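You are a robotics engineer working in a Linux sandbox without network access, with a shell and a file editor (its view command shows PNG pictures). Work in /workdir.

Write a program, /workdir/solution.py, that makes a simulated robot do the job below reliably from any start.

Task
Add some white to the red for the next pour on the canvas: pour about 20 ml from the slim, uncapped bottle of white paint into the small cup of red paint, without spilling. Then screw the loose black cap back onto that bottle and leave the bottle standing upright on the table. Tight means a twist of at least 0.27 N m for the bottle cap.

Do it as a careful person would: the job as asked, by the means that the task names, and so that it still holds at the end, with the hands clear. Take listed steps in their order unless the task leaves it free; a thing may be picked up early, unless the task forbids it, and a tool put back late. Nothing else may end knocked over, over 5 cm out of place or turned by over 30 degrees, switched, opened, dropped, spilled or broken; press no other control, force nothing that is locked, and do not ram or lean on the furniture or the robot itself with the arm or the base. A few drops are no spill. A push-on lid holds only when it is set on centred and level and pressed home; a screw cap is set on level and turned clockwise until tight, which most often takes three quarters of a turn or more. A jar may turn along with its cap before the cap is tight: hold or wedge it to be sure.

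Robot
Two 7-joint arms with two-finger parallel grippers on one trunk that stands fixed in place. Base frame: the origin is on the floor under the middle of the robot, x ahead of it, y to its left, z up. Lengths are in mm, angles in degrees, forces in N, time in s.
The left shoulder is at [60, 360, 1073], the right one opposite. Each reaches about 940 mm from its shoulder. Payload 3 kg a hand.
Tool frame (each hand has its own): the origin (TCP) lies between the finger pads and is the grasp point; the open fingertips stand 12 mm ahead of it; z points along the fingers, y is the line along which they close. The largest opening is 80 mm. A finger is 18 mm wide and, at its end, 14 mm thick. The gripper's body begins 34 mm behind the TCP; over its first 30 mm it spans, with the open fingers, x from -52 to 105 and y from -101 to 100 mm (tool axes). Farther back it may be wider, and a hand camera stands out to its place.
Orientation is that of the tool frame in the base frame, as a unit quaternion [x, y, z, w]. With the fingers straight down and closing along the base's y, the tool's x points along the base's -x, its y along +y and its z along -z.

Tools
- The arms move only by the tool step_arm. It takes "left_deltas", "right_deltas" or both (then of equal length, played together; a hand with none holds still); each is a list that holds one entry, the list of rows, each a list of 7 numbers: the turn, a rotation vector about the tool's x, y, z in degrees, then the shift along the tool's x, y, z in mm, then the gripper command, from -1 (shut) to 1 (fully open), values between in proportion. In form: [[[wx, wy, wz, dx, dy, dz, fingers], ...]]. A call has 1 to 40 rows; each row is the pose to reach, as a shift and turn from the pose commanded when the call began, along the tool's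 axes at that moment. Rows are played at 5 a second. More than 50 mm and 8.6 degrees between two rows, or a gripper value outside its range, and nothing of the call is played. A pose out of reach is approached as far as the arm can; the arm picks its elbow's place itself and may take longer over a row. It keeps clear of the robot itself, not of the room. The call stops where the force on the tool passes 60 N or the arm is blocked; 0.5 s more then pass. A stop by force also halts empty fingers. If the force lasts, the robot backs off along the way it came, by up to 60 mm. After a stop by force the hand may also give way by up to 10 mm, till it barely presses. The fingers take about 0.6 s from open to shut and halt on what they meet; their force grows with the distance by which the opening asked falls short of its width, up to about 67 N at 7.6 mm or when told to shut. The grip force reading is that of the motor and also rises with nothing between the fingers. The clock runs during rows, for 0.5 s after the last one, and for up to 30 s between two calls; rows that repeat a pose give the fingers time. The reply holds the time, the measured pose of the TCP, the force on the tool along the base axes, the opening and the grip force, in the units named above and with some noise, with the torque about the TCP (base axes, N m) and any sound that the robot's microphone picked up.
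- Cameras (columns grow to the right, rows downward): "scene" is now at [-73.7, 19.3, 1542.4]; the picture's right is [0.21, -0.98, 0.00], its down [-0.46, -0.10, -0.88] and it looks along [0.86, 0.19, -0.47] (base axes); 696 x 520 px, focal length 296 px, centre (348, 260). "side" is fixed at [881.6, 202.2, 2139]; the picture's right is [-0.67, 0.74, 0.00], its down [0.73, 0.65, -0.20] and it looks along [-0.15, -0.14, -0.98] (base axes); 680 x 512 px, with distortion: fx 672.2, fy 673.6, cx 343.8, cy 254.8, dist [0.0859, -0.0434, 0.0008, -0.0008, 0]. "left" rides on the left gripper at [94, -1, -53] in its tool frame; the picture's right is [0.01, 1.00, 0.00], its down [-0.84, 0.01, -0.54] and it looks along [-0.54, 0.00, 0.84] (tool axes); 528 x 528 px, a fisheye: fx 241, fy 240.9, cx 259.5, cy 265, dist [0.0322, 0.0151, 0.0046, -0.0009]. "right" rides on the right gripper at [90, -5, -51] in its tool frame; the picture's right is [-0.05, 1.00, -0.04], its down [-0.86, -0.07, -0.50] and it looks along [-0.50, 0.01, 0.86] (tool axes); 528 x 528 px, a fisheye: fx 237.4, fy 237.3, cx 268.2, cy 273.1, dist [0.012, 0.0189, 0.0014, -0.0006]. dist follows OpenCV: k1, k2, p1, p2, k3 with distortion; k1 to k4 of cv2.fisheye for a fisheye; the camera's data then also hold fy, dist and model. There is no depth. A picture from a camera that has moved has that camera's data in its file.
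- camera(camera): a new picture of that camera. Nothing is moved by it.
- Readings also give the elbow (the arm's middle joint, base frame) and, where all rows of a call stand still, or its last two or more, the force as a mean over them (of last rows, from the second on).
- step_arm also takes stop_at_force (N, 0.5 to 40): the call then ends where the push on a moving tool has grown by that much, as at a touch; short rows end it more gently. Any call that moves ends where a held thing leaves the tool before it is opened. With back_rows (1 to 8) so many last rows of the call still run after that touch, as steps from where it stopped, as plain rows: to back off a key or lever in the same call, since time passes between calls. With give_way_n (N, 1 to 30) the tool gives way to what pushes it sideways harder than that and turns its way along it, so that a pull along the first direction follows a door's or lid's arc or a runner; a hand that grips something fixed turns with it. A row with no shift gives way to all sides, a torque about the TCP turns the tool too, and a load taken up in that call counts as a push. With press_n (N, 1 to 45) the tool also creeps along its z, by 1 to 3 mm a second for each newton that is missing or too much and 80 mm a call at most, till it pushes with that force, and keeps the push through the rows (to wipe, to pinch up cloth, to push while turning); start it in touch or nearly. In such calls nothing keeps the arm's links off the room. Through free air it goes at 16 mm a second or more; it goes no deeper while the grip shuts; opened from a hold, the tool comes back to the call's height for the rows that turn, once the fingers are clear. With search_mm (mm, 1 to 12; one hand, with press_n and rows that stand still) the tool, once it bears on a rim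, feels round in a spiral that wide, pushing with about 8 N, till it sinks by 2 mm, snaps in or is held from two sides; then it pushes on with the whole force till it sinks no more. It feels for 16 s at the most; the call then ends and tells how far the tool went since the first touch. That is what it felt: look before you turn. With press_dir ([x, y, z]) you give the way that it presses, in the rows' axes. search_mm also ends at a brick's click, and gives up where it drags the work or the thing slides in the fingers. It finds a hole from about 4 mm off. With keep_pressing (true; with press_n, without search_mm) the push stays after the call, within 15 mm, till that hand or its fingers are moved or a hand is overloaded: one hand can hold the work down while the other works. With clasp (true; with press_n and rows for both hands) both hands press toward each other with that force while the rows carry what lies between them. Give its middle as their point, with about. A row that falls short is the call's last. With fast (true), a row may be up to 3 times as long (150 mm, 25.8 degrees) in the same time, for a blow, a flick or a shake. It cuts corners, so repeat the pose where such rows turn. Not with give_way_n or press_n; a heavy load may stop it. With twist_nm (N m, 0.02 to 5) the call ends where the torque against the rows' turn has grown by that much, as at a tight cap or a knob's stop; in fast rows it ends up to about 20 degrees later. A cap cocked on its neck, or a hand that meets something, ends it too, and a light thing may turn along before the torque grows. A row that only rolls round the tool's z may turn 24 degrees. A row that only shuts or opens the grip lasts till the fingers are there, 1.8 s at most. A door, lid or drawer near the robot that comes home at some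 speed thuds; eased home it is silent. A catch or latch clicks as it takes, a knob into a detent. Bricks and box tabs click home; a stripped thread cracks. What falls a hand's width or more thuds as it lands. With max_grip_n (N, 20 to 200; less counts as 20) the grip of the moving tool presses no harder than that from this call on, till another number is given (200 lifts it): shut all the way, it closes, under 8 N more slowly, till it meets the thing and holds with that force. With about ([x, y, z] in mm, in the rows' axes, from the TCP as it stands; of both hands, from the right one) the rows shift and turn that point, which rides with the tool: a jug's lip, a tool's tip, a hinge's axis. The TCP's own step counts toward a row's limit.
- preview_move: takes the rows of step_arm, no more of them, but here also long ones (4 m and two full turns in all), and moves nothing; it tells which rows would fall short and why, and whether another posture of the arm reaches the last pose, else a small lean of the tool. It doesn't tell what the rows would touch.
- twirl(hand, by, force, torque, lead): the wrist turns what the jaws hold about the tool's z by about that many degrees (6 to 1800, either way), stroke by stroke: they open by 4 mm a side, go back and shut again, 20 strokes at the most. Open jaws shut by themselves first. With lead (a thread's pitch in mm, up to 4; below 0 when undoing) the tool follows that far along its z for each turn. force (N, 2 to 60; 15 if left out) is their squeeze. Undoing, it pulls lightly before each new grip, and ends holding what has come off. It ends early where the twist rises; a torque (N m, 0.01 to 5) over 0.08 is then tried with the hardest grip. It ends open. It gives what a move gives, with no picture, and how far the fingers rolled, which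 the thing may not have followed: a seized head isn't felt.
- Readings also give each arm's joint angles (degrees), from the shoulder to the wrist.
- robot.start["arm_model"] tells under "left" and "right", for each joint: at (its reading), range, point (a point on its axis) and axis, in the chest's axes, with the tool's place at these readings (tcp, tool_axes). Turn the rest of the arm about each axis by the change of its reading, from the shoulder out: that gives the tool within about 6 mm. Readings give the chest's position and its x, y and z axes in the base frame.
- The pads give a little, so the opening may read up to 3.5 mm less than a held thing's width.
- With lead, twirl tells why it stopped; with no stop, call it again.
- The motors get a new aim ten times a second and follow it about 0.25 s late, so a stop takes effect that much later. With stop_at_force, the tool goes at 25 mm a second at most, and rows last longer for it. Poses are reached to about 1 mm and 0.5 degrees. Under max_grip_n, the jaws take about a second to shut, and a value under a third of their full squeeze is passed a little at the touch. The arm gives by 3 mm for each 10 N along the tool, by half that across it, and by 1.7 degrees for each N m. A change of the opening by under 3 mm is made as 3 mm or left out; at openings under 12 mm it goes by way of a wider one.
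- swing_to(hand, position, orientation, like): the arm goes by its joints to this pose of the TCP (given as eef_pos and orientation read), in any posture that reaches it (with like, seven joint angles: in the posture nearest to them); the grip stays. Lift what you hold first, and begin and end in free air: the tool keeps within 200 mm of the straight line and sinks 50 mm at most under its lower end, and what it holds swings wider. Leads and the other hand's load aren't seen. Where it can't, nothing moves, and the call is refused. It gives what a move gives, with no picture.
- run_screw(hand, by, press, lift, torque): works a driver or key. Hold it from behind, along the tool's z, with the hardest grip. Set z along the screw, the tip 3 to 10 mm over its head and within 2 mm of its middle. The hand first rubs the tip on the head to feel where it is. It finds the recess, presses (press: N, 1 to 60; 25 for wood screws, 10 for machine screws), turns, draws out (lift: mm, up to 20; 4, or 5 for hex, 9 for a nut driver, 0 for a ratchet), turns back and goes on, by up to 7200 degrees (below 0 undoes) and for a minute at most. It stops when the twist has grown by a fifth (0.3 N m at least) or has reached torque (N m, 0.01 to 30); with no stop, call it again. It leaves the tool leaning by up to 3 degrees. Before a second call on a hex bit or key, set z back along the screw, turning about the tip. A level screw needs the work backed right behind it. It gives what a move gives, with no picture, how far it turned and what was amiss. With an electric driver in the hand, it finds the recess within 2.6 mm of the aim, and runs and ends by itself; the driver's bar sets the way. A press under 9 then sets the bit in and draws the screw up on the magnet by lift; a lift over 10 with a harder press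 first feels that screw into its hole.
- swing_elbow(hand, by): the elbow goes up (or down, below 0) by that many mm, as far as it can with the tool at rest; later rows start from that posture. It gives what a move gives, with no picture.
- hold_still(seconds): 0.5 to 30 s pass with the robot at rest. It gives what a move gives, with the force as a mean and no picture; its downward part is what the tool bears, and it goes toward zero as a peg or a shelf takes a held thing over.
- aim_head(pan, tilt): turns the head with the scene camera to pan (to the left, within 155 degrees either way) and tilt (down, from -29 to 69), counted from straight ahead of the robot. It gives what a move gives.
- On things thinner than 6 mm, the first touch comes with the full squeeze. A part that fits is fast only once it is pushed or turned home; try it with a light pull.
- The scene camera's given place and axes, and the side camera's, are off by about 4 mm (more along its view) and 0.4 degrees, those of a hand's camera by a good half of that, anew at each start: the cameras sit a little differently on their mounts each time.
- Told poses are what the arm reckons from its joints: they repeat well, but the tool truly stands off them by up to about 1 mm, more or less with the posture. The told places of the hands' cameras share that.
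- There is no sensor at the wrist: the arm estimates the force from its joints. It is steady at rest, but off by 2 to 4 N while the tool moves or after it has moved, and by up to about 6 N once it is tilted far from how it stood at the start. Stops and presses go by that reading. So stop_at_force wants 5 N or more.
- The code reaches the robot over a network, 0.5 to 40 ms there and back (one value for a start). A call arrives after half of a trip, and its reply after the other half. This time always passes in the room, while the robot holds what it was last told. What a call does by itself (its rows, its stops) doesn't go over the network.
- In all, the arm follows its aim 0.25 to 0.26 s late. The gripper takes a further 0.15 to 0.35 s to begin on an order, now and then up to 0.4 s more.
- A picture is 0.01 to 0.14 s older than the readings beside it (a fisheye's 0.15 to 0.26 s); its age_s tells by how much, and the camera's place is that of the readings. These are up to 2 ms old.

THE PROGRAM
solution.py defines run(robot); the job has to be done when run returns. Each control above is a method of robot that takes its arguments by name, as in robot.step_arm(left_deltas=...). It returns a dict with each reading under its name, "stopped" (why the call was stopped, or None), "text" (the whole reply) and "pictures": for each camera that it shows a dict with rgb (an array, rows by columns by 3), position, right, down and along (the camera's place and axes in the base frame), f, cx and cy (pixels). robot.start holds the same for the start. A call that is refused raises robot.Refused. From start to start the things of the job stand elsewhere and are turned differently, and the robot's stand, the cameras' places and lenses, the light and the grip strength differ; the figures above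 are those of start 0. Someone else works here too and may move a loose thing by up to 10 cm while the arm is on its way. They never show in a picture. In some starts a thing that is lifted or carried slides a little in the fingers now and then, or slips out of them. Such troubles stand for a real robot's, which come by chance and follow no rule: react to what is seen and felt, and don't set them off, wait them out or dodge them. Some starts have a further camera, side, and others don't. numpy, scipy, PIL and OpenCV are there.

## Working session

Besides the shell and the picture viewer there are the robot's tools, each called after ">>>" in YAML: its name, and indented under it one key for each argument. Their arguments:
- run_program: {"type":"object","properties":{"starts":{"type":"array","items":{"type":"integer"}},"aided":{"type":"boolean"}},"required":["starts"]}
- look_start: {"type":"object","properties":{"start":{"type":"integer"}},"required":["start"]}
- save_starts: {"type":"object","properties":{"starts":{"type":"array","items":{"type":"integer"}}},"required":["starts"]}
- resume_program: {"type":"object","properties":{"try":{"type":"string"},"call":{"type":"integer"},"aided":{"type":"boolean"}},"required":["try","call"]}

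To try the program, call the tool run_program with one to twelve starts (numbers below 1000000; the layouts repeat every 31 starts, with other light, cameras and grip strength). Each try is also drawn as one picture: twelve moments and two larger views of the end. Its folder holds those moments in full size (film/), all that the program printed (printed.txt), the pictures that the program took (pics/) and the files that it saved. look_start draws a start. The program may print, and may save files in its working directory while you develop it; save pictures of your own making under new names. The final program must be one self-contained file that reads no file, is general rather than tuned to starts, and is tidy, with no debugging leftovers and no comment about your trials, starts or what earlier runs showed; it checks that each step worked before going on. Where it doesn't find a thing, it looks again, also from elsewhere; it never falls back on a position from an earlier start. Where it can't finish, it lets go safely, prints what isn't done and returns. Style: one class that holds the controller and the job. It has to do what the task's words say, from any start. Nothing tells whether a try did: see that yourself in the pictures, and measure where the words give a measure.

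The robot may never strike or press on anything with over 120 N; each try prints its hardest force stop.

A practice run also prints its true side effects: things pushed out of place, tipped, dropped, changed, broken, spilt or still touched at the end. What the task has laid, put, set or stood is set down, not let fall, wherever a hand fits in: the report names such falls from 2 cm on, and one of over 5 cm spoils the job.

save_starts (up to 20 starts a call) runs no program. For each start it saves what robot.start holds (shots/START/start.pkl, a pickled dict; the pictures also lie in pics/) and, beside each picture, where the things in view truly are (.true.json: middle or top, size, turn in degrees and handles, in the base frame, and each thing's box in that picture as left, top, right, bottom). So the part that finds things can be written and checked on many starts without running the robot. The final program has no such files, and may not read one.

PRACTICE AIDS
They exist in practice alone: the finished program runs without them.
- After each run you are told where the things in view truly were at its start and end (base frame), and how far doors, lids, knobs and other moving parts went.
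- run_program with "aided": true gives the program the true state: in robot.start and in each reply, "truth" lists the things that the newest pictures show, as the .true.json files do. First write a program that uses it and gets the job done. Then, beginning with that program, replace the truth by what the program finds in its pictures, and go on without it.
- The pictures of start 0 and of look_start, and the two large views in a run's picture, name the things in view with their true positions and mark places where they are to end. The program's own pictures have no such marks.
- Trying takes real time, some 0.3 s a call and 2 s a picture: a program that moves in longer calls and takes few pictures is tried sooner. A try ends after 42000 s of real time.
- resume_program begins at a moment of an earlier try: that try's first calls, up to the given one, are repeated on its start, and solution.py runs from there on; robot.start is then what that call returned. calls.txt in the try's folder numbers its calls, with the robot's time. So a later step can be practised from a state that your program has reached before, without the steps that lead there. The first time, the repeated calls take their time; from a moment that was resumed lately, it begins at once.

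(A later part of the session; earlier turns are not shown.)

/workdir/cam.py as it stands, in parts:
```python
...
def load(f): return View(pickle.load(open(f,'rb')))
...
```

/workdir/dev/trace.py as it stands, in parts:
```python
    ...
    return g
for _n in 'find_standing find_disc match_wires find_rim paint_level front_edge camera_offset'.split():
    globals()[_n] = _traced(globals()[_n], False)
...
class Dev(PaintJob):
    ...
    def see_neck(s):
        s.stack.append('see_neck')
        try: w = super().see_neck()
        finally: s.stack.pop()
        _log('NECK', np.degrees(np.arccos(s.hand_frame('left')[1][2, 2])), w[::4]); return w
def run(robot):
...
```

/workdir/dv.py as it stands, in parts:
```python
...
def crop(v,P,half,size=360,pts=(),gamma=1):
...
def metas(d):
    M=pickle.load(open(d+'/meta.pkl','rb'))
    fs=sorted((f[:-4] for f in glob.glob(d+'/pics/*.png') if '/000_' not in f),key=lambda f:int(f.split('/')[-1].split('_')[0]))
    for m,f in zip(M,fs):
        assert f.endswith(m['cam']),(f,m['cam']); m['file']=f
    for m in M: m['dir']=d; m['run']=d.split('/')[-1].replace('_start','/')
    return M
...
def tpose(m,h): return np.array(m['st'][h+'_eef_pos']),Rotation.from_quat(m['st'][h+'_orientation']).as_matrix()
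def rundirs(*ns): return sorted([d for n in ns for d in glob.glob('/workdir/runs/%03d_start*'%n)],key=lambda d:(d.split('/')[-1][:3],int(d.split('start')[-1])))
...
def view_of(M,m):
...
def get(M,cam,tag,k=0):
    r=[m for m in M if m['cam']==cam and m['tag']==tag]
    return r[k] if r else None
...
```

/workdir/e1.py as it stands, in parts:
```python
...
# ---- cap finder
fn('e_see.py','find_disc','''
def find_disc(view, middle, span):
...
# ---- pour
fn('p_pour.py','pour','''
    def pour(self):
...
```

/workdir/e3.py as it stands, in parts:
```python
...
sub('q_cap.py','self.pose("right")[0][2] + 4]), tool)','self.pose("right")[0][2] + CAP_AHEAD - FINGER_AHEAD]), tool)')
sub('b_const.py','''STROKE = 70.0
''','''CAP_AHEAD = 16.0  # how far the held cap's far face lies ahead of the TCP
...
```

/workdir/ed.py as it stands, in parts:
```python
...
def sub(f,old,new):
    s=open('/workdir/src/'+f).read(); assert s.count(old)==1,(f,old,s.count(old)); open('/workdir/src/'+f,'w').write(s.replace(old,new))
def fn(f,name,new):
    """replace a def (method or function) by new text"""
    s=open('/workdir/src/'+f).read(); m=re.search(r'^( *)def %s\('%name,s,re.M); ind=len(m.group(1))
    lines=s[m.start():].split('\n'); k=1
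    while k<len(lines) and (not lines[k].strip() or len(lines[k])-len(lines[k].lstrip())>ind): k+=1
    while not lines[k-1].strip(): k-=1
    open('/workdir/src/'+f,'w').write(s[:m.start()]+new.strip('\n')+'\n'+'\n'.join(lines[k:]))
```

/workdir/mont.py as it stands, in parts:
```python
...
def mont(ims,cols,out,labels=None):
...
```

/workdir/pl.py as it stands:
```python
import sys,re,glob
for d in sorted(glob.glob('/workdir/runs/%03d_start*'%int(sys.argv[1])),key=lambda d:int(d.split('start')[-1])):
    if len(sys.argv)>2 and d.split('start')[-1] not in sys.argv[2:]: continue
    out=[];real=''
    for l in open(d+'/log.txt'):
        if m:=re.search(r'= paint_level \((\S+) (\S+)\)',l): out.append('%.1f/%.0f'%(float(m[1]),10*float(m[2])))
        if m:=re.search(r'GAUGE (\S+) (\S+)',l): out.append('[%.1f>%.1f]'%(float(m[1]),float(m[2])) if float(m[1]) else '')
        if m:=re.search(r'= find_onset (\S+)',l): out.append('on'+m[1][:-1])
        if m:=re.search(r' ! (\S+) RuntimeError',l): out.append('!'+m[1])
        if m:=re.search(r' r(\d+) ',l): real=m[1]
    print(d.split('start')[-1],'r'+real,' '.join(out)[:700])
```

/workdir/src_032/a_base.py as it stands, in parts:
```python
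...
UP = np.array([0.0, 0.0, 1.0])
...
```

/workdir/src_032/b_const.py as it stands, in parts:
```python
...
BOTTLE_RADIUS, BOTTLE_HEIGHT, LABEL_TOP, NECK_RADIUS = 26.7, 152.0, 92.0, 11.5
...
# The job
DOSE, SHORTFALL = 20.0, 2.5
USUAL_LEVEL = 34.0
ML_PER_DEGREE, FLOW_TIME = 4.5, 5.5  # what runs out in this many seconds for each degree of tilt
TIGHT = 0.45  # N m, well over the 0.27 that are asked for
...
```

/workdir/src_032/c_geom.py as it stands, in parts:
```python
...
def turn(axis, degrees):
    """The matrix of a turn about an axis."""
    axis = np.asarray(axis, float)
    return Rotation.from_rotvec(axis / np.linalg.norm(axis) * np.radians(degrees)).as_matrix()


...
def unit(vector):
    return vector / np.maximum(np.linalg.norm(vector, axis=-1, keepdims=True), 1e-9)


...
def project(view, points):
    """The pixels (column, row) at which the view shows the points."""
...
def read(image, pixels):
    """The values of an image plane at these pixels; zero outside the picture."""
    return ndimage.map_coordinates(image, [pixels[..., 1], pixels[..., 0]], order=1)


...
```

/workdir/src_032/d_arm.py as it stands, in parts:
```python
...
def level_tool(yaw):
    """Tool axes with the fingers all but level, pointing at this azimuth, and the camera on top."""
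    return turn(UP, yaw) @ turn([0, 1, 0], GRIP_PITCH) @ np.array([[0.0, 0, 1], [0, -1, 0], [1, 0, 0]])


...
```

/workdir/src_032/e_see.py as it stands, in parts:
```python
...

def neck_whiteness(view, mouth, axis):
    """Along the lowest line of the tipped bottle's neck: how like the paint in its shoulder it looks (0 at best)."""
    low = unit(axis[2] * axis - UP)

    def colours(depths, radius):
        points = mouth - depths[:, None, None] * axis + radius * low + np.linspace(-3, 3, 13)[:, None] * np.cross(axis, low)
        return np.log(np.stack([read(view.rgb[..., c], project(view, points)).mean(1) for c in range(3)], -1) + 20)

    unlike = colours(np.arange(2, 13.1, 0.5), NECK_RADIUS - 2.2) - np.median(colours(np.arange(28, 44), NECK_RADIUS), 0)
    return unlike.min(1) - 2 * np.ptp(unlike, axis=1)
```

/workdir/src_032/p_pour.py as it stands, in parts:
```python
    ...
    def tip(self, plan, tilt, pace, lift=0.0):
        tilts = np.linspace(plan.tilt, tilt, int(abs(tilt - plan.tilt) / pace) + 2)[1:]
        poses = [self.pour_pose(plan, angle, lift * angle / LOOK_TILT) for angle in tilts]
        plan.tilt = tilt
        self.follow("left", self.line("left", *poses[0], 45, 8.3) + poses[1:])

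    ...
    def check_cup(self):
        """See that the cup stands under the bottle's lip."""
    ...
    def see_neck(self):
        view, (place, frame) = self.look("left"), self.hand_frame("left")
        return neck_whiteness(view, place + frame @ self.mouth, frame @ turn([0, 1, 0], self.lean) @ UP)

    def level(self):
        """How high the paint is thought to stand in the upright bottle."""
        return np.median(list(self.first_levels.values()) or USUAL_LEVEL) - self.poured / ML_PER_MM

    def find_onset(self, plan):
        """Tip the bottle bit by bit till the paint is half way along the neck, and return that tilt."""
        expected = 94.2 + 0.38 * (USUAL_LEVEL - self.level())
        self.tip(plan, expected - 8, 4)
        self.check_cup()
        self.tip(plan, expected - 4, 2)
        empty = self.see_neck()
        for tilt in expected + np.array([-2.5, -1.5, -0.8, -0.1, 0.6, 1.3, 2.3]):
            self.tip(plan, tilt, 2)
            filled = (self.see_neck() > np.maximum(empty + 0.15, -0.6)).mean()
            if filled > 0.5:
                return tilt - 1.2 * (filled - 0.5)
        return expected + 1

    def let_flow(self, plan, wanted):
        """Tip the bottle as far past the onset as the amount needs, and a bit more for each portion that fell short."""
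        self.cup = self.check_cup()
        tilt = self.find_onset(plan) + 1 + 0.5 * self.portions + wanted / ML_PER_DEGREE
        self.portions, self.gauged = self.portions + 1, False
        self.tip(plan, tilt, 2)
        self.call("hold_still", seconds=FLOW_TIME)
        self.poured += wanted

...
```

>>> run_program:
  starts: [337,368,399,7,11,500,501,502,503,504,505,506]
  aided: true

```text
start 337: the program ran to its end; ended at 450 s after 300 calls; force stops 0; side effects: none; picture: runs/032_start337/film.png
truly, at the start (base frame, mm): white paint bottle middle [778.0, -66.0, 872.0], turned 60.0 degrees; red paint cup middle [769.0, 34.0, 821.0], turned 58.0 degrees; bottle cap middle [786.0, -261.0, 803.0], turned -90.0 degrees
truly, at the end (base frame, mm): white paint bottle middle [739.0, -90.0, 872.0], turned 35.0 degrees; red paint cup middle [769.0, 34.0, 821.0], turned 58.0 degrees; bottle cap middle [739.0, -90.0, 944.0], turned -47.0 degrees
truly, parts that move: scale tare button slides from 0 (shut) to 2 (open) mm: -0 at the start, -0 to -0 on the way, -0 at the end; spray bottle trigger turns from 0 (shut) to 20 (open) degrees: -0 at the start, -0 to -0 on the way, -0 at the end; orange pot lid turns from 0 (shut) to 130 (open) degrees: -0 at the start, -0 to -0 on the way, -0 at the end
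Setback in pouring the white paint: the bottle has slid in the fingers
Setback in pouring the white paint: the bottle has slid in the fingers
Done: about 20 ml poured, the cap is tight and the bottle stands.

start 368: the program ran to its end; ended at 376 s after 285 calls; force stops 0; side effects: none; picture: runs/032_start368/film.png
truly, at the start (base frame, mm): white paint bottle middle [778.0, -66.0, 872.0], turned 60.0 degrees; red paint cup middle [769.0, 34.0, 821.0], turned 58.0 degrees
truly, at the end (base frame, mm): white paint bottle middle [741.0, -90.0, 872.0], turned 35.0 degrees; red paint cup middle [769.0, 34.0, 821.0], turned 58.0 degrees; bottle cap middle [741.0, -90.0, 944.0], turned -42.0 degrees
truly, parts that move: scale tare button slides from 0 (shut) to 2 (open) mm: -0 at the start, -0 to -0 on the way, -0 at the end; spray bottle trigger turns from 0 (shut) to 20 (open) degrees: -0 at the start, -0 to -0 on the way, -0 at the end; orange pot lid turns from 0 (shut) to 130 (open) degrees: -0 at the start, -0 to -0 on the way, -0 at the end
Setback in pouring the white paint: the bottle has slid in the fingers
Setback in screwing the cap on: the left hand didn't get where it was sent (stopped in row 11 (left hand): the held thing left the tool; the commanded pose is now the measured one)
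Done: about 19 ml poured, the cap is tight and the bottle stands.

start 399: the program ran to its end; ended at 242 s after 188 calls; force stops 0; side effects: none; picture: runs/032_start399/film.png
truly, at the start (base frame, mm): white paint bottle middle [778.0, -66.0, 872.0], turned 60.0 degrees; red paint cup middle [769.0, 34.0, 821.0], turned 58.0 degrees
truly, at the end (base frame, mm): white paint bottle middle [742.0, -88.0, 872.0], turned 45.0 degrees; red paint cup middle [769.0, 34.0, 821.0], turned 58.0 degrees; bottle cap middle [742.0, -88.0, 944.0], turned -42.0 degrees
truly, parts that move: scale tare button slides from 0 (shut) to 2 (open) mm: -0 at the start, -0 to -0 on the way, -0 at the end; spray bottle trigger turns from 0 (shut) to 20 (open) degrees: -0 at the start, -0 to -0 on the way, -0 at the end; orange pot lid turns from 0 (shut) to 130 (open) degrees: -0 at the start, -0 to -0 on the way, -0 at the end
Done: about 21 ml poured, the cap is tight and the bottle stands.

start 7: the program ran to its end; ended at 285 s after 212 calls; force stops 0; side effects: none; picture: runs/032_start7/film.png
truly, at the start (base frame, mm): white paint bottle middle [716.0, -233.0, 870.0], turned 72.0 degrees; red paint cup middle [903.0, 112.0, 819.0], turned -150.0 degrees
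truly, at the end (base frame, mm): white paint bottle middle [755.0, -15.0, 870.0], turned 87.0 degrees; red paint cup middle [903.0, 112.0, 819.0], turned -150.0 degrees
truly, parts that move: scale tare button slides from 0 (shut) to 2 (open) mm: -0 at the start, -0 to -0 on the way, -0 at the end; spray bottle trigger turns from 0 (shut) to 20 (open) degrees: -0 at the start, -0 to -0 on the way, -0 at the end; orange pot lid turns from 0 (shut) to 130 (open) degrees: -0 at the start, -0 to -0 on the way, -0 at the end
Done: about 21 ml poured, the cap is tight and the bottle stands.

start 11: the program ran to its end; ended at 253 s after 189 calls; force stops 0; side effects: none; picture: runs/032_start11/film.png
truly, at the start (base frame, mm): white paint bottle middle [710.0, 51.0, 871.0], turned 130.0 degrees; red paint cup middle [793.0, 80.0, 821.0], turned 126.0 degrees; bottle cap middle [765.0, -193.0, 803.0], turned -153.0 degrees; scale tare button middle [883.0, -123.0, 814.0], slid to -0.0 (shut 0.0, open 2.0)
truly, at the end (base frame, mm): white paint bottle middle [741.0, -15.0, 871.0], turned 157.0 degrees; red paint cup middle [793.0, 80.0, 821.0], turned 126.0 degrees
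truly, parts that move: scale tare button slides from 0 (shut) to 2 (open) mm: -0 at the start, -0 to -0 on the way, -0 at the end; spray bottle trigger turns from 0 (shut) to 20 (open) degrees: -0 at the start, -0 to -0 on the way, -0 at the end; orange pot lid turns from 0 (shut) to 130 (open) degrees: -0 at the start, -0 to -0 on the way, -0 at the end
Done: about 18 ml poured, the cap is tight and the bottle stands.

start 500: the program ran to its end; ended at 323 s after 241 calls; force stops 0; side effects: none; picture: runs/032_start500/film.png
truly, at the start (base frame, mm): white paint bottle middle [759.0, 29.0, 880.0], turned 160.0 degrees; red paint cup middle [885.0, 422.0, 830.0], turned -152.0 degrees; bottle cap middle [868.0, -77.0, 811.0], turned -57.0 degrees
truly, at the end (base frame, mm): white paint bottle middle [778.0, -92.0, 880.0], turned 154.0 degrees; red paint cup middle [885.0, 422.0, 830.0], turned -152.0 degrees
truly, parts that move: scale tare button slides from 0 (shut) to 2 (open) mm: -0 at the start, -0 to -0 on the way, -0 at the end; spray bottle trigger turns from 0 (shut) to 20 (open) degrees: -0 at the start, -0 to -0 on the way, -0 at the end; orange pot lid turns from 0 (shut) to 130 (open) degrees: -0 at the start, -0 to -0 on the way, -0 at the end
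Done: about 22 ml poured, the cap is tight and the bottle stands.

start 501: the program ran to its end; ended at 313 s after 233 calls; force stops 0; side effects: none; picture: runs/032_start501/film.png
truly, at the start (base frame, mm): white paint bottle middle [677.0, 175.0, 883.0], turned 106.0 degrees; red paint cup middle [873.0, 321.0, 833.0], turned -35.0 degrees; bottle cap middle [767.0, -137.0, 815.0], turned -107.0 degrees
truly, at the end (base frame, mm): white paint bottle middle [726.0, 31.0, 883.0], turned 107.0 degrees; red paint cup middle [873.0, 321.0, 833.0], turned -35.0 degrees
truly, parts that move: scale tare button slides from 0 (shut) to 2 (open) mm: -0 at the start, -0 to -0 on the way, -0 at the end; spray bottle trigger turns from 0 (shut) to 20 (open) degrees: -0 at the start, -0 to -0 on the way, -0 at the end; orange pot lid turns from 0 (shut) to 130 (open) degrees: -0 at the start, -0 to -0 on the way, -0 at the end
Done: about 22 ml poured, the cap is tight and the bottle stands.

start 502: the program ran to its end; ended at 322 s after 246 calls; force stops 0; side effects: none; picture: runs/032_start502/film.png
truly, at the start (base frame, mm): white paint bottle middle [757.0, 182.0, 883.0], turned 3.0 degrees; red paint cup middle [781.0, 342.0, 833.0], turned -62.0 degrees
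truly, at the end (base frame, mm): white paint bottle middle [709.0, 45.0, 883.0], turned -3.0 degrees; red paint cup middle [781.0, 342.0, 833.0], turned -62.0 degrees
truly, parts that move: scale tare button slides from 0 (shut) to 2 (open) mm: -0 at the start, -0 to -0 on the way, -0 at the end; spray bottle trigger turns from 0 (shut) to 20 (open) degrees: -0 at the start, -0 to -0 on the way, -0 at the end
Done: about 24 ml poured, the cap is tight and the bottle stands.

start 503: the program ran to its end; ended at 252 s after 188 calls; force stops 0; side effects: none; picture: runs/032_start503/film.png
truly, at the start (base frame, mm): white paint bottle middle [716.0, -232.0, 870.0], turned 72.0 degrees; red paint cup middle [903.0, 112.0, 819.0], turned -150.0 degrees
truly, at the end (base frame, mm): white paint bottle middle [755.0, -14.0, 870.0], turned 85.0 degrees; red paint cup middle [903.0, 112.0, 819.0], turned -150.0 degrees
truly, parts that move: scale tare button slides from 0 (shut) to 2 (open) mm: -0 at the start, -0 to -0 on the way, -0 at the end; spray bottle trigger turns from 0 (shut) to 20 (open) degrees: -0 at the start, -0 to -0 on the way, -0 at the end; orange pot lid turns from 0 (shut) to 130 (open) degrees: -0 at the start, -0 to -0 on the way, -0 at the end
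Done: about 31 ml poured, the cap is tight and the bottle stands.

start 504: the program ran to its end; ended at 346 s after 267 calls; force stops 0; side effects: none; picture: runs/032_start504/film.png
truly, at the start (base frame, mm): white paint bottle middle [818.0, -37.0, 885.0], turned 143.0 degrees; red paint cup middle [742.0, 174.0, 835.0], turned 57.0 degrees; bottle cap middle [812.0, -190.0, 817.0], turned -116.0 degrees
truly, at the end (base frame, mm): white paint bottle middle [755.0, -30.0, 885.0], turned 144.0 degrees; red paint cup middle [742.0, 174.0, 835.0], turned 57.0 degrees
truly, parts that move: scale tare button slides from 0 (shut) to 2 (open) mm: -0 at the start, -0 to -0 on the way, -0 at the end; spray bottle trigger turns from 0 (shut) to 20 (open) degrees: -0 at the start, -0 to -0 on the way, -0 at the end
Setback in pouring the white paint: the bottle has slid in the fingers
Done: about 23 ml poured, the cap is tight and the bottle stands.

start 505: the program ran to its end; ended at 300 s after 191 calls; force stops 0; side effects: none; picture: runs/032_start505/film.png
truly, at the start (base frame, mm): white paint bottle middle [826.0, -55.0, 880.0], turned 169.0 degrees; red paint cup middle [770.0, 282.0, 830.0], turned 130.0 degrees; bottle cap middle [752.0, -156.0, 811.0], turned -141.0 degrees; scale tare button middle [914.0, -198.0, 822.0], slid to -0.0 (shut 0.0, open 2.0); sponge middle [954.0, -316.0, 820.0]
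truly, at the end (base frame, mm): white paint bottle middle [711.0, 15.0, 880.0], turned -179.0 degrees; red paint cup middle [770.0, 282.0, 830.0], turned 130.0 degrees
truly, parts that move: scale tare button slides from 0 (shut) to 2 (open) mm: -0 at the start, -0 to -0 on the way, -0 at the end; spray bottle trigger turns from 0 (shut) to 20 (open) degrees: -0 at the start, -0 to -0 on the way, -0 at the end
Done: about 21 ml poured, the cap is tight and the bottle stands.

start 506: the program ran to its end; ended at 319 s after 240 calls; force stops 0; side effects: none; picture: runs/032_start506/film.png
truly, at the start (base frame, mm): white paint bottle middle [669.0, -193.0, 868.0], turned -106.0 degrees; red paint cup middle [818.0, 385.0, 818.0], turned -105.0 degrees; bottle cap middle [769.0, -160.0, 800.0], turned -33.0 degrees
truly, at the end (base frame, mm): white paint bottle middle [725.0, 15.0, 868.0], turned -124.0 degrees; red paint cup middle [818.0, 385.0, 818.0], turned -105.0 degrees
truly, parts that move: scale tare button slides from 0 (shut) to 2 (open) mm: -0 at the start, -0 to -0 on the way, -0 at the end; spray bottle trigger turns from 0 (shut) to 20 (open) degrees: -0 at the start, -0 to -0 on the way, -0 at the end
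Setback in screwing the cap on: the left hand didn't get where it was sent (stopped in row 11 (left hand): the held thing left the tool; the commanded pose is now the measured one)
Done: about 23 ml poured, the cap is tight and the bottle stands.
```

```bash
cd /workdir; python pl.py 32; cat lg lc
```

```text
7 r1353 33.7/7 34.0/7 33.1/7  on94.5 23.9/7 23.6/6 23.1/7 [19.5>20.5]
11 r1245 30.5/8 29.2/8 29.2/7  on95.2 20.1/7 20.6/7 20.4/7 [19.5>18.1]
337 r1599 35.2/8 34.1/8 34.1/8  !pour !pour on93.4 25.4/8 24.6/8 24.4/6 [19.5>19.9]
368 r1440 35.3/8 34.5/8 34.6/8  !pour on93.0 26.1/8 25.4/8 25.2/7 [19.5>18.9] !move_bottle !steady_bottle !close_bottle
399 r1241 32.2/8 30.7/8 31.4/8  on94.8 19.4/8 20.4/8 21.2/7 [19.5>21.1]
500 r1385 35.1/9 35.0/8 34.7/8  on93.1 25.6/8 24.1/8 24.1/7 [19.5>21.5]
501 r1312 29.8/9 30.3/8 30.8/7  on94.7 19.6/8 19.2/8 19.9/7 [19.5>22.4]
502 r1765 36.5/8 36.4/8 36.4/7  on91.7 26.6/8 27.9/7 28.1/6 [19.5>17.2] on96.3 25.1/8 24.1/7 24.6/6 [19.5>24.0]
503 r1543 35.1/9 35.1/8 35.1/8  on94.7 19.6/8 20.2/8 19.9/7 [19.5>31.1]
504 r1478 38.2/8 37.3/8 37.3/8  !pour on93.0 26.9/8 25.9/8 26.2/7 [19.5>23.2]
505 r1394 36.5/7 36.4/6 36.4/6  on92.8 26.4/6 26.4/6 26.2/6 [19.5>20.7]
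506 r1443 39.8/8 38.8/7 38.4/7  on92.6 28.6/7 27.6/7 27.4/7 [19.5>23.0] !move_bottle !steady_bottle !close_bottle
#!/bin/bash
# lg run start [grep pattern]
cat /workdir/runs/$(printf %03d $1)_start$2/log.txt | grep -v "check_grip None\|sight_bottle None" | sed "s/the force on the tool changed by as much as was asked; the commanded pose[^]]*\]/FORCE/; s/\.00\?\b//g" | grep -E "${3:-.}" | cut -c1-${W:-160}
#!/bin/bash
# lc run start from-pattern lines
W=260 /workdir/lg $1 $2 | sed -n "/$3/,\$p" | grep -v "match_wires\|plan_cap_grasp\|touch_down\|check_grip" | sed 's/cup\[[^]]*\] t0 *//; s/ r[0-9]* / /' | awk '/ pic /{k=$0; sub(/^[^[]*/,"",k); if(k==p) next; p=k} {print}' | cut -c1-${W:-150} | head -${4:-50}
```

```bash
cd /workdir && grep -n -A60 '> let_flow' runs/032_start503/log.txt | cut -c1-190 | grep -v match_wires | head -70
```

```text
69:58 66.7 > let_flow {yaw=11.65 way=-44.35 tilt=60.00 lift=0 cost=2.90 merit=24.08} 19.50
70-60 67.7 pic 21 r134 left [836.2 176.9 889.1] 50.40 bottle[848.0, 168.0, 896.0] t61 cup[903.0, 112.0, 819.0] t0 cap[806.0, -182.0, 801.0] t0
72-60 67.7   = check_grip None
73-60 67.7   = find_rim [901.3 112.8 846.9]
74-60 67.7   = check_cup [901.3 112.8 793.6]
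75-60 67.7 > find_onset {yaw=11.65 way=-44.35 tilt=60.00 lift=0 cost=2.90 merit=24.08}
76-60 67.7 > tip {yaw=11.65 way=-44.35 tilt=60.00 lift=0 cost=2.90 merit=24.08} 85.78 4
77-63 70.8 pic 22 r189 left [831.4 181.8 889.8] 50.40 bottle[844.0, 171.0, 890.0] t86 cup[903.0, 112.0, 819.0] t0 cap[806.0, -182.0, 801.0] t0
79-63 70.8   = check_grip None
80-63 70.8   = find_rim [901.5 112.7 846.9]
81-63 70.8   = check_cup [901.5 112.7 793.6]
82-63 70.8 > tip {yaw=11.65 way=-44.35 tilt=85.78 lift=0 cost=2.90 merit=24.08} 89.78 2
83-66 73.2 pic 23 r240 left [831.7 181.2 894.9] 50.40 bottle[845.0, 171.0, 894.0] t90 cup[903.0, 112.0, 819.0] t0 cap[806.0, -182.0, 801.0] t0
84-66 73.2 NECK 88.76 [-0.2 -0.3 -0.3 -0.4 -0.3 -0.4]
85-66 73.2 > tip {yaw=11.65 way=-44.35 tilt=89.78 lift=0 cost=2.90 merit=24.08} 91.28 2
86-69 75.0 pic 24 r278 left [832.2 180.9 897.1] 50.40 bottle[845.0, 170.0, 896.0] t92 cup[903.0, 112.0, 819.0] t0 cap[806.0, -182.0, 801.0] t0
87-69 75.0 NECK 90.28 [-0.3 -0.4 -0.4 -0.4 -0.3 -0.3]
88-69 75.0 > tip {yaw=11.65 way=-44.35 tilt=91.28 lift=0 cost=2.90 merit=24.08} 92.28 2
89-72 76.8 pic 25 r310 left [832.3 181.1 898.4] 50.40 bottle[845.0, 171.0, 896.0] t93 cup[903.0, 112.0, 819.0] t0 cap[806.0, -182.0, 801.0] t0
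90-72 76.8 NECK 91.43 [-0.3 -0.4 -0.4 -0.3 -0.2 -0.3]
91-72 76.8 > tip {yaw=11.65 way=-44.35 tilt=92.28 lift=0 cost=2.90 merit=24.08} 92.98 2
92-75 78.7 pic 26 r341 left [832.7 179.9 898.9] 50.40 bottle[845.0, 170.0, 897.0] t94 cup[903.0, 112.0, 819.0] t0 cap[806.0, -182.0, 801.0] t0
93-75 78.7 NECK 91.92 [-0.3 -0.3 -0.3 -0.3 -0.3 -0.1]
94-75 78.7 > tip {yaw=11.65 way=-44.35 tilt=92.98 lift=0 cost=2.90 merit=24.08} 93.68 2
95-78 80.5 pic 27 r410 left [832.6 180.0 899.9] 50.40 bottle[845.0, 170.0, 898.0] t94 cup[903.0, 112.0, 819.0] t0 cap[806.0, -182.0, 801.0] t0
96-78 80.5 NECK 92.54 [-0.2 -0.3 -0.2 -0.3 -0.1 -0.1]
97-78 80.5 > tip {yaw=11.65 way=-44.35 tilt=93.68 lift=0 cost=2.90 merit=24.08} 94.38 2
98-81 82.4 pic 28 r516 left [832.7 179.8 900.6] 50.40 bottle[845.0, 170.0, 898.0] t95 cup[903.0, 112.0, 819.0] t0 cap[806.0, -182.0, 801.0] t0
99-81 82.4 NECK 93.31 [-0.2 -0.2 -0.2 -0.3 -0.3 -0.1]
100-81 82.4 > tip {yaw=11.65 way=-44.35 tilt=94.38 lift=0 cost=2.90 merit=24.08} 95.08 2
101-84 84.2 pic 29 r631 left [833.0 180.0 901.4] 50.40 bottle[845.0, 170.0, 899.0] t96 cup[903.0, 112.0, 819.0] t0 cap[806.0, -182.0, 801.0] t0
102-84 84.2 NECK 94.05 [-0.1 -0.2 -0.2 -0.3 -0.2 -0.2]
103-84 84.2 > tip {yaw=11.65 way=-44.35 tilt=95.08 lift=0 cost=2.90 merit=24.08} 96.08 2
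104-87 86.0 pic 30 r751 left [833.0 179.3 903.1] 50.40 bottle[846.0, 169.0, 900.0] t97 cup[903.0, 112.0, 819.0] t0 cap[806.0, -182.0, 801.0] t0
105-87 86.0 NECK 95.24 [-0.2 -0.2 -0.2 -0.3 -0.2 -0.1]
106-87 86.0   = find_onset 94.78
107-87 86.0 > tip {yaw=11.65 way=-44.35 tilt=96.08 lift=0 cost=2.90 merit=24.08} 100.12 2
108-89 93.3 > tip {yaw=11.65 way=-44.35 tilt=100.12 lift=0 cost=2.90 merit=24.08} 60.00 8
109-91 97.2 > tip {yaw=11.65 way=-44.35 tilt=60.00 lift=0 cost=2.90 merit=24.08} 0 6
110-94 101.0 pic 31 r1238 left [836.0 177.0 943.5] 50.00 bottle[839.0, 178.0, 960.0] t2 cup[903.0, 112.0, 819.0] t0 cap[806.0, -182.0, 801.0] t0
113-94 101.0   = check_grip None
114-94 101.0 > stand_bottle [717.2 -232.8 793.6] -7.93
115-96 106.7 > touch_down left 30.00
116-97 110.3      step_arm ["stopped in row 15 (left hand): the force on the tool changed by as much as was asked; the commanded pose now lies on the row's lin"] [710.3 -232.3 855.0] [-1.9 -
117-97 110.3   = touch_down True
118-97 110.3 > regrip
119-97 110.3 > release_bottle
120-103 117.0 pic 32 r1276 left [709.0 -232.1 855.2] 65.90 bottle[707.0, -232.0, 870.0] t0 cup[903.0, 112.0, 819.0] t0 cap[806.0, -182.0, 801.0] t0
126-104 119.0   = release_bottle left
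127-105 119.7 > grip_bottle left
128-107 120.7 pic 33 r1282 left [716.1 -232.0 853.1] 79.90 bottle[709.0, -232.0, 870.0] t0 cup[903.0, 112.0, 819.0] t0 cap[806.0, -182.0, 801.0] t0
```

```bash
cd /workdir && sed -n 20,80p dv.py; cat mont.py
```

```text
    for i in sorted(int(d) for d in os.listdir('shots')):
        T=L.setdefault(i%31,{})
        for f in glob.glob(f'shots/{i}/pics/*.true.json'):
            for t in json.load(open(f))['things']: T.setdefault(t['name'],t)
    return L
def foot(t): return np.array([*t['centre'][:2],t['foot_top_z'][0]+0.0])
NAMES=dict(bottle='white paint bottle',cup='red paint cup',cap='bottle cap')
def metas(d):
    M=pickle.load(open(d+'/meta.pkl','rb'))
    fs=sorted((f[:-4] for f in glob.glob(d+'/pics/*.png') if '/000_' not in f),key=lambda f:int(f.split('/')[-1].split('_')[0]))
    for m,f in zip(M,fs):
        assert f.endswith(m['cam']),(f,m['cam']); m['file']=f
    for m in M: m['dir']=d; m['run']=d.split('/')[-1].replace('_start','/')
    return M
def picture(m):
    b=m['file']; p=json.load(open(b+'.json')); p['rgb']=cv2.imread(b+'.png')[:,:,::-1]; return p
def tpose(m,h): return np.array(m['st'][h+'_eef_pos']),Rotation.from_quat(m['st'][h+'_orientation']).as_matrix()
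def rundirs(*ns): return sorted([d for n in ns for d in glob.glob('/workdir/runs/%03d_start*'%n)],key=lambda d:(d.split('/')[-1][:3],int(d.split('start')[-1])))
_off={}
def offsets(M):
    d=M[0]['dir']
    if d not in _off:
        o={}
        for h in HANDS:
            for m in M:
                if m['cam']==h and m['st'][h+'_finger_gap']>79:
                    r=camera_offset(in_tool(make_view(picture(m)),m['st'],h),m['st'][h+'_finger_gap'])
                    if r is not None: o[h]=r; break
        _off[d]=o
    return _off[d]
def view_of(M,m):
    v=make_view(picture(m))
    c=m['cam']
    if c in HANDS:
        v.place=v.place+tpose(m,c)[1]@offsets(M)[c]; v.valid=clear_sight(in_tool(v,m['st'],c),m['st'][c+'_finger_gap'])
    if (m['dir'],c) not in _cast:
        first=[x for x in M if x['cam']==c][0]
        if first is m: _cast[m['dir'],c]=colour_cast(v)
        else: view_of(M,first)
    add_planes(v,_cast[m['dir'],c])
    return v
_cast={}
def get(M,cam,tag,k=0):
    r=[m for m in M if m['cam']==cam and m['tag']==tag]
    return r[k] if r else None
def true(m,k): return foot(m['truth'][NAMES[k]])
def topview(v,z,xs=np.arange(1100,540,-2.),ys=np.arange(560,-420,-2.)):
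    px=project(v,grid(xs,ys,[z])[:,:,0]).astype(np.float32)
    return cv2.remap(np.clip(v.rgb[:,:,::-1],0,255).astype(np.uint8),px[...,0],px[...,1],cv2.INTER_LINEAR)
import sys,cv2,numpy as np
def mont(ims,cols,out,labels=None):
    h=max(i.shape[0] for i in ims); w=max(i.shape[1] for i in ims)
    rows=(len(ims)+cols-1)//cols
    M=np.zeros((rows*h,cols*w,3),np.uint8)
    for k,i in enumerate(ims):
        r,c=divmod(k,cols)
        if i.ndim==2: i=np.dstack([i]*3)
        M[r*h:r*h+i.shape[0],c*w:c*w+i.shape[1]]=i
        if labels: cv2.putText(M,str(labels[k]),(c*w+4,r*h+16),0,0.5,(0,255,255),1)
    cv2.imwrite(out,M)
if __name__=='__main__':
    out=sys.argv[1]; cols=int(sys.argv[2])
    mont([cv2.imread(f) for f in sys.argv[3:]],cols,out,[f[-28:] for f in sys.argv[3:]])
```

```bash
cd /workdir && cat > t2.py <<'E'
from dv import *
import sys
ims=[];lab=[]
for s in sys.argv[2:]:
    M=metas('runs/%03d_start%s'%(int(sys.argv[1]),s))
    N=[m for m in M if m['tag']=='see_neck'][:8]
    for m in N+[None]*(8-len(N)):
        if m is None: ims.append(np.zeros((220,220,3),np.uint8)); lab.append(''); continue
        v=view_of(M,m); p,t=tpose(m,'left'); fr=t@level_tool(0).T
        mo=p+fr@m['job']['mouth']; ax=fr@turn([0,1,0],m['job']['lean'])@UP
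        ims.append(crop(v,mo-10*ax-8*UP,110,220)); lab.append('%s %.1f'%(s,np.degrees(np.arccos(ax[2]))))
mont(ims,8,'v/a.png',lab)
E
python t2.py 32 503 7 502 504
```

```text
(no output)
```

View /workdir/v/a.png

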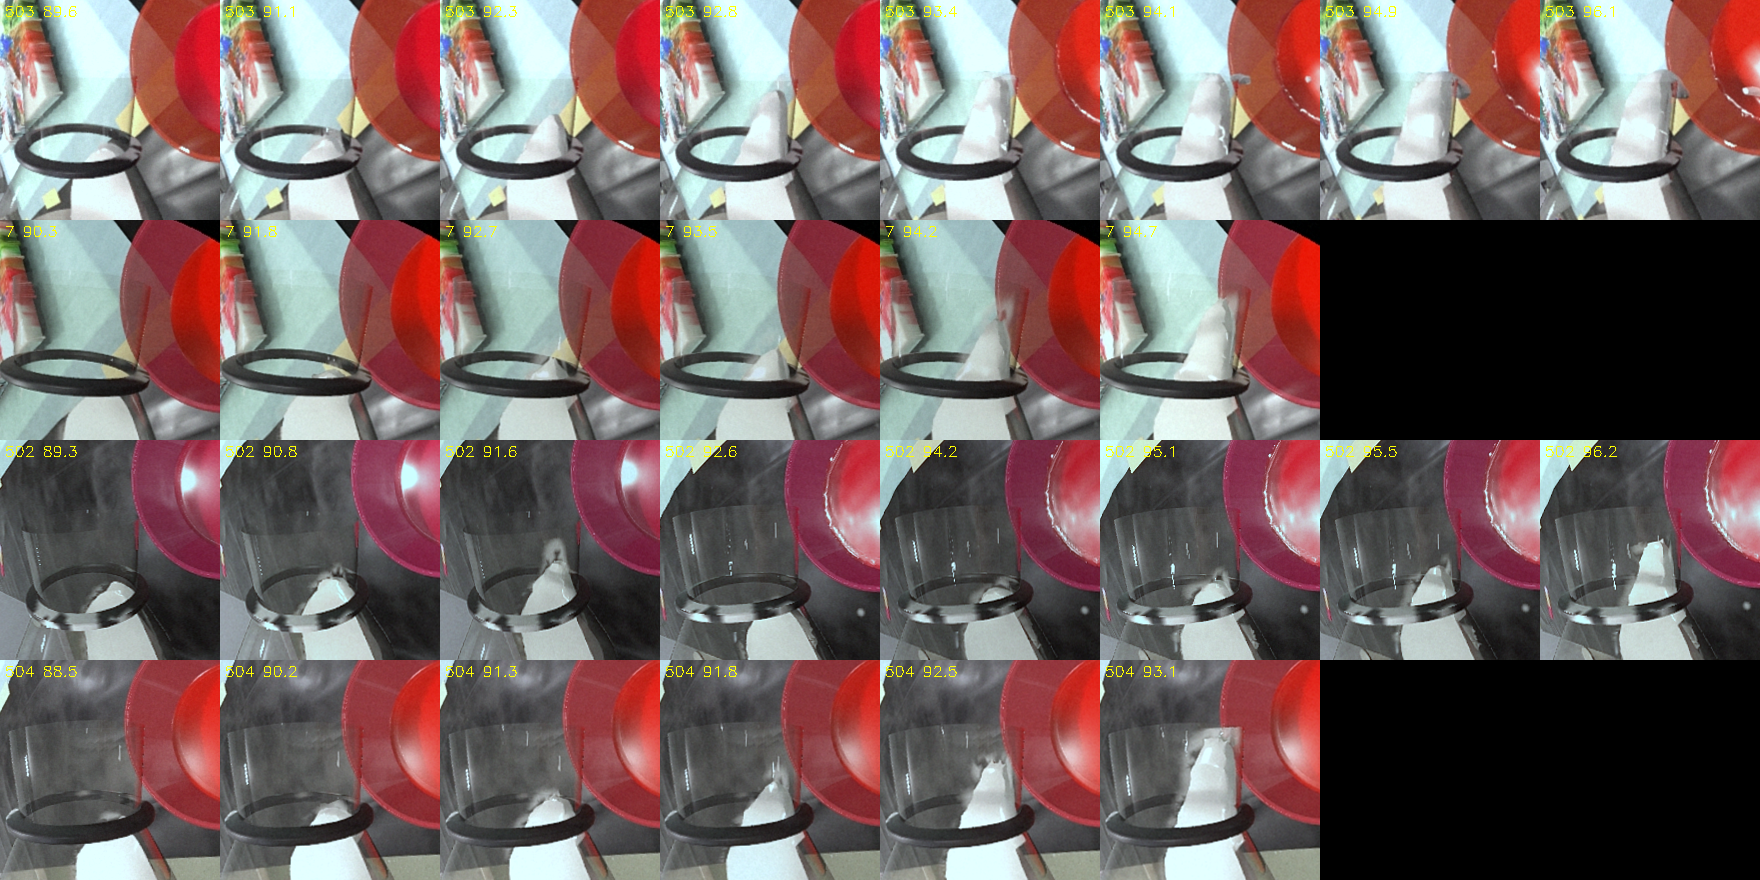

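```bash
cd /workdir && cat > t3.py <<'E'
from dv import *
def cols(view, mouth, axis):
    low = unit(axis[2] * axis - UP)
    def colours(depths, radius):
        points = mouth - depths[:, None, None] * axis + radius * low + np.linspace(-3, 3, 13)[:, None] * np.cross(axis, low)
        return np.log(np.stack([read(view.rgb[..., c], project(view, points)).mean(1) for c in range(3)], -1) + 20)
    return colours(np.arange(2, 13.1, 0.5), NECK_RADIUS - 2.2) - np.median(colours(np.arange(28, 44), NECK_RADIUS), 0)
R={}
for d in rundirs(25,32):
    M=metas(d); out=[]
    for m in M:
        if m['tag']!='see_neck' or 'file' not in m: continue
        v=view_of(M,m); p,t=tpose(m,'left'); fr=t@level_tool(0).T
        mo=p+fr@m['job']['mouth']; ax=fr@turn([0,1,0],m['job']['lean'])@UP
        out.append((np.degrees(np.arccos(ax[2])),cols(v,mo,ax),m['job'].get('poured')))
    R[M[0]['run']]=out
pickle.dump(R,open('v/neck.pkl','wb'))
E
python t3.py; cat > t4.py <<'E'
import pickle,numpy as np
R=pickle.load(open('v/neck.pkl','rb'))
for k,out in R.items():
    s=[];last=999
    for t,u,p in out:
        w=u.min(1)-2*np.ptp(u,axis=1)
        if t<last-1 or p!=lp: e,we=u,w; s.append('| e%.1f'%we.max()); last=t; lp=p; continue
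        last=t
        ch=np.abs(u-e).max(1)+2*np.ptp(u-e,axis=1)
        s.append('%.1f:%d/%d'%(t,10*(w>np.maximum(we+.15,-.6)).mean(),10*((w>-.5)&(ch>0.3)).mean()))
    print(k,' '.join(s))
E
python t4.py
```

```text
025/0 | e-0.9 90.6:0/0 91.6:0/0 92.3:6/6 97.8:10/10 97.8:10/10 97.8:10/10 97.8:10/10
025/2 | e-0.6 92.9:0/0 93.9:0/0 94.5:4/3 95.0:9/8 100.1:10/10 100.1:10/10 100.1:10/10
025/3 | e-0.7 92.0:0/0 92.7:0/0 93.7:7/6 98.7:10/10 98.7:10/10 98.7:10/10
025/7 | e-0.4 91.6:0/0 92.4:0/0 93.3:0/0 94.0:6/4 99.0:10/10 99.0:10/10 99.0:10/10
025/11 | e-0.8 92.8:0/0 93.9:0/0 94.5:3/3 95.0:7/7 100.4:10/10 100.4:10/10 100.4:10/10 100.4:10/10
025/25 | e-1.0 90.6:0/0 91.7:0/0 92.5:1/0 92.8:7/4 98.2:10/10 | e-1.0 91.6:0/0 92.2:2/0 93.3:5/4 98.2:10/10 98.2:10/10 98.2:10/10
025/213 | e-1.0 91.6:0/0 92.8:0/0 93.6:0/0 94.4:2/0 94.8:6/6 100.1:10/10 100.1:10/10 100.1:10/10 100.1:10/10
025/275 | e-0.7 91.6:0/0 92.3:3/0 93.1:7/5 98.2:10/10 98.2:10/10 98.2:10/10 98.2:10/10
025/306 | e-0.6 91.1:0/0 91.8:0/0 92.5:1/0 93.3:5/3 98.7:10/10 98.7:10/10 98.7:10/10 98.7:10/10
025/337 | e-1.0 91.6:0/0 92.3:0/0 93.0:2/0 93.7:5/5 99.4:10/10 99.4:10/10 99.4:10/10
025/368 | e-0.5 91.2:0/0 92.4:0/0 93.0:3/0 93.7:9/7 99.0:10/8 99.0:10/9 99.0:10/9
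025/399 | e-0.4 92.8:0/0 93.4:1/0 94.1:1/1 94.9:4/3 95.7:8/7 100.7:10/9 100.7:10/10 100.7:10/9 100.7:10/10
032/7 | e-0.3 91.8:0/0 92.7:0/0 93.5:1/0 94.2:3/2 94.7:7/6
032/11 | e-0.9 93.5:0/0 94.2:0/0 95.0:5/3
032/337 | e-0.9 91.8:0/0 92.6:0/0 93.6:3/2 94.3:10/9
032/368 | e-0.5 91.5:0/0 92.5:3/1 93.4:5/4
032/399 | e-0.5 92.4:2/0 93.6:2/0 94.1:3/3 95.0:7/6
032/500 | e-1.0 91.3:0/0 92.4:0/0 92.9:4/3 93.7:10/10
032/501 | e-1.3 93.4:0/0 94.5:1/0 94.9:5/5
032/502 | e-0.7 90.8:0/0 91.6:5/5 | e-0.9 94.2:0/0 95.1:0/0 95.5:0/0 96.2:5/5
032/503 | e-0.2 91.1:0/0 92.3:0/0 92.8:1/2 93.4:2/6 94.1:1/3 94.9:2/3 96.1:1/4
032/504 | e-1.1 90.2:0/0 91.3:0/0 91.8:1/0 92.5:4/3 93.1:9/9
032/505 | e-1.2 90.8:0/0 91.8:0/0 92.4:3/3 93.0:8/7
032/506 | e-0.9 90.1:0/0 91.1:0/0 91.7:0/0 92.2:1/1 93.1:7/7
```

```bash
cd /workdir && sed -i 's/(w>-.5)&(ch>0.3)/(w>-.6)\&(ch>0.18)/' t4.py && python t4.py | sed 's/ [0-9.]*:10\/10//g' | grep -E "/(7|368|399|503|2|306) "
```

```text
025/2 | e-0.6 92.9:0/0 93.9:0/0 94.5:4/4 95.0:9/9
025/7 | e-0.4 91.6:0/0 92.4:0/0 93.3:0/0 94.0:6/5
025/25 | e-1.0 90.6:0/0 91.7:0/0 92.5:1/1 92.8:7/7 | e-1.0 91.6:0/0 92.2:2/2 93.3:5/5
025/213 | e-1.0 91.6:0/0 92.8:0/0 93.6:0/0 94.4:2/2 94.8:6/6
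025/306 | e-0.6 91.1:0/0 91.8:0/0 92.5:1/1 93.3:5/5
025/337 | e-1.0 91.6:0/0 92.3:0/0 93.0:2/2 93.7:5/5
025/368 | e-0.5 91.2:0/0 92.4:0/0 93.0:3/3 93.7:9/8
025/399 | e-0.4 92.8:0/0 93.4:1/2 94.1:1/3 94.9:4/4 95.7:8/8
032/7 | e-0.3 91.8:0/0 92.7:0/0 93.5:1/1 94.2:3/3 94.7:7/8
032/368 | e-0.5 91.5:0/0 92.5:3/3 93.4:5/5
032/399 | e-0.5 92.4:2/2 93.6:2/2 94.1:3/4 95.0:7/7
032/503 | e-0.2 91.1:0/0 92.3:0/2 92.8:1/7 93.4:2/9 94.1:1/9 94.9:2/9 96.1:1/9
```

```bash
cd /workdir && python - <<'E'
from ed import *
fn('e_see.py','neck_whiteness','''
def neck_colours(view, mouth, axis):
    """The colours along the lowest line of the tipped bottle's neck, as log ratios to the paint in its shoulder."""
    low = unit(axis[2] * axis - UP)
    band = np.linspace(-3, 3, 13)[:, None] * np.cross(axis, low)

    def colours(depths, radius):
        pixels = project(view, mouth - depths[:, None, None] * axis + radius * low + band)
        return np.log(np.stack([read(view.rgb[..., c], pixels).mean(1) for c in range(3)], -1) + 20)

    return colours(np.arange(2, 13.1, 0.5), NECK_RADIUS - 2.2) - np.median(colours(np.arange(28, 44), NECK_RADIUS), 0)


def filled_share(colours, empty):
    """The share of the neck that has changed from its empty look and now looks like paint."""
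    change = colours - empty
    changed = np.abs(change).max(1) + 2 * np.ptp(change, axis=1) > 0.18
    return (changed & (colours.min(1) - 2 * np.ptp(colours, axis=1) > -0.6)).mean()
''')
sub('p_pour.py','return neck_whiteness(','return neck_colours(')
fn('p_pour.py','find_onset','''
    def find_onset(self, plan):
        """The tilt at which the paint is half way along the neck, both as its level lets expect and as it is seen."""
        expected = USUAL_ONSET + DEGREES_PER_MM * (USUAL_LEVEL - self.level())
        self.tip(plan, expected - 7.5, 4)
        self.check_cup()
        self.tip(plan, expected - 3.5, 2)
        empty = self.see_neck()
        for tilt in expected + np.arange(-2, 2.3 + 2 * self.portions, 0.7):
            self.tip(plan, tilt, 2)
            filled = filled_share(self.see_neck(), empty)
            if filled > 0.5:
                seen = tilt - 1.2 * (filled - 0.5)
                return seen + np.clip(expected - seen, -1.2, 1.2) / 2
        return expected
''')
sub('p_pour.py','+ 1 + 0.5 * self.portions +','+ 0.75 + 0.3 * self.portions +')
sub('b_const.py','''DOSE, SHORTFALL = 20.0, 2.5
USUAL_LEVEL = 34.0
''','''DOSE, SHORTFALL = 20.0, 3.0
USUAL_LEVEL, USUAL_ONSET, DEGREES_PER_MM = 34.0, 93.7, 0.38  # the tilt at which paint enters the neck, by its level
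''')
E
./lc 32 506 '> close_bottle' 30; echo; ./lc 32 368 '> close_bottle' 16
```

```text
119 124.3 > close_bottle
119 124.3 > steady_bottle
119 124.3 > move_bottle wait
119 124.3   = plan_stand {merit=25 spot=[725 15 790.4] yaw=10.57}
120 127.2      step_arm ['stopped in row 11 (left hand): the held thing left the tool; the commanded pose is now the measured one'] [661.4 -192.1 928.
120 127.2 ! move_bottle RuntimeError("the left hand didn't get where it was sent (stopped in row 11 (left hand): the held thing left the tool; the com
120 127.2 ! steady_bottle RuntimeError("the left hand didn't get where it was sent (stopped in row 11 (left hand): the held thing left the tool; the c
120 127.2 ! close_bottle RuntimeError("the left hand didn't get where it was sent (stopped in row 11 (left hand): the held thing left the tool; the co
120 127.2 > let_go
120 127.2 > clear_hand right
121 127.9 > release_bottle
127 132.9 pic 39 left [661.4 -192.2 928.5] 55.50 bottle[659, -191, 868] t0 cap[769, -160, 800] t0
128 134.7   = release_bottle left
128 134.7 > clear_hand left
131 142.1 > survey
134 144.8 pic 40 left [600.5 289.9 1100] 79.40 bottle[659, -191, 868] t0 
138 150.6 pic 41 right [660.5 -39.8 1081.5] 80.20 bottle[659, -191, 868] t0 cap[769, -160, 800] t0
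141 153.5 pic 42 right [600.4 -229.8 1080.5] 80.20 bottle[659, -191, 868] t0 cap[769, -160, 800] t0
145 157.5 pic 43 scene bottle[659, -191, 868] t0 
145 157.5   = find_standing ([818.6 386.2 791.4] 0.72)
145 157.5   = find_standing ([662.1 -190.9 795.6] 0.50)
145 157.5   = front_edge ([622 50 755.4] [1 0 0])
145 157.5 map 790.43 0 4411 368
145 157.5 > find_cap
148 162.8 pic 44 right [704.9 -178.6 1041.1] 80.20 bottle[659, -191, 868] t0 cap[769, -160, 800] t0
150 162.8   = find_disc ([771 -159 805.8] 0.55 False)
151 166.2 > close_bottle
151 166.2 > steady_bottle
151 166.2   = plan_grasp {merit=25 hand=left side=1 yaw=-8.46}
151 166.2   = plan_grasp {merit=25 hand=left side=-1 yaw=-76.46}

168 185.7 > close_bottle
168 185.7 > steady_bottle
168 185.7 > move_bottle wait
168 185.7   = plan_stand {merit=25 spot=[740 -90 794.3] yaw=20.51}
169 188.6      step_arm ['stopped in row 11 (left hand): the held thing left the tool; the commanded pose is now the measured one'] [775.7 -65.6 932.1
169 188.6 ! move_bottle RuntimeError("the left hand didn't get where it was sent (stopped in row 11 (left hand): the held thing left the tool; the com
169 188.6 ! steady_bottle RuntimeError("the left hand didn't get where it was sent (stopped in row 11 (left hand): the held thing left the tool; the c
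169 188.6 ! close_bottle RuntimeError("the left hand didn't get where it was sent (stopped in row 11 (left hand): the held thing left the tool; the co
169 188.6 > let_go
169 188.6 > clear_hand right
170 189.4 > release_bottle
176 194.8 pic 51 left [775.7 -65.7 931.9] 55.90 bottle[776, -66, 872] t0 cap[786, -261, 803] t0
177 196.7   = release_bottle left
177 196.7 > clear_hand left
180 203.7 > survey
183 206.4 pic 52 left [599.5 289.5 1098.7] 79.90 bottle[776, -66, 872] t0 
```

```bash
cd /workdir && sed -i "s/_log('NECK', np.degrees(np.arccos(s.hand_frame('left')\[1\]\[2, 2\])), w\[::4\])/_log('NECK', np.degrees(np.arccos(s.hand_frame('left')[1][2, 2])))/; s/find_rim paint_level/find_rim filled_share paint_level/" dev/trace.py && cat > dev/short.py <<'E'

_lf = Dev.let_flow
def _short_flow(s, plan, wanted):
    if not s.portions: wanted = 9 + int(abs(s.robot.start['right_eef_pos'][0]) * 10) % 8
    _lf(s, plan, wanted)
Dev.let_flow = _short_flow
E
cat src/*.py dev/trace.py dev/short.py > solution.py; python -c "import solution"
```

```text
(no output)
```

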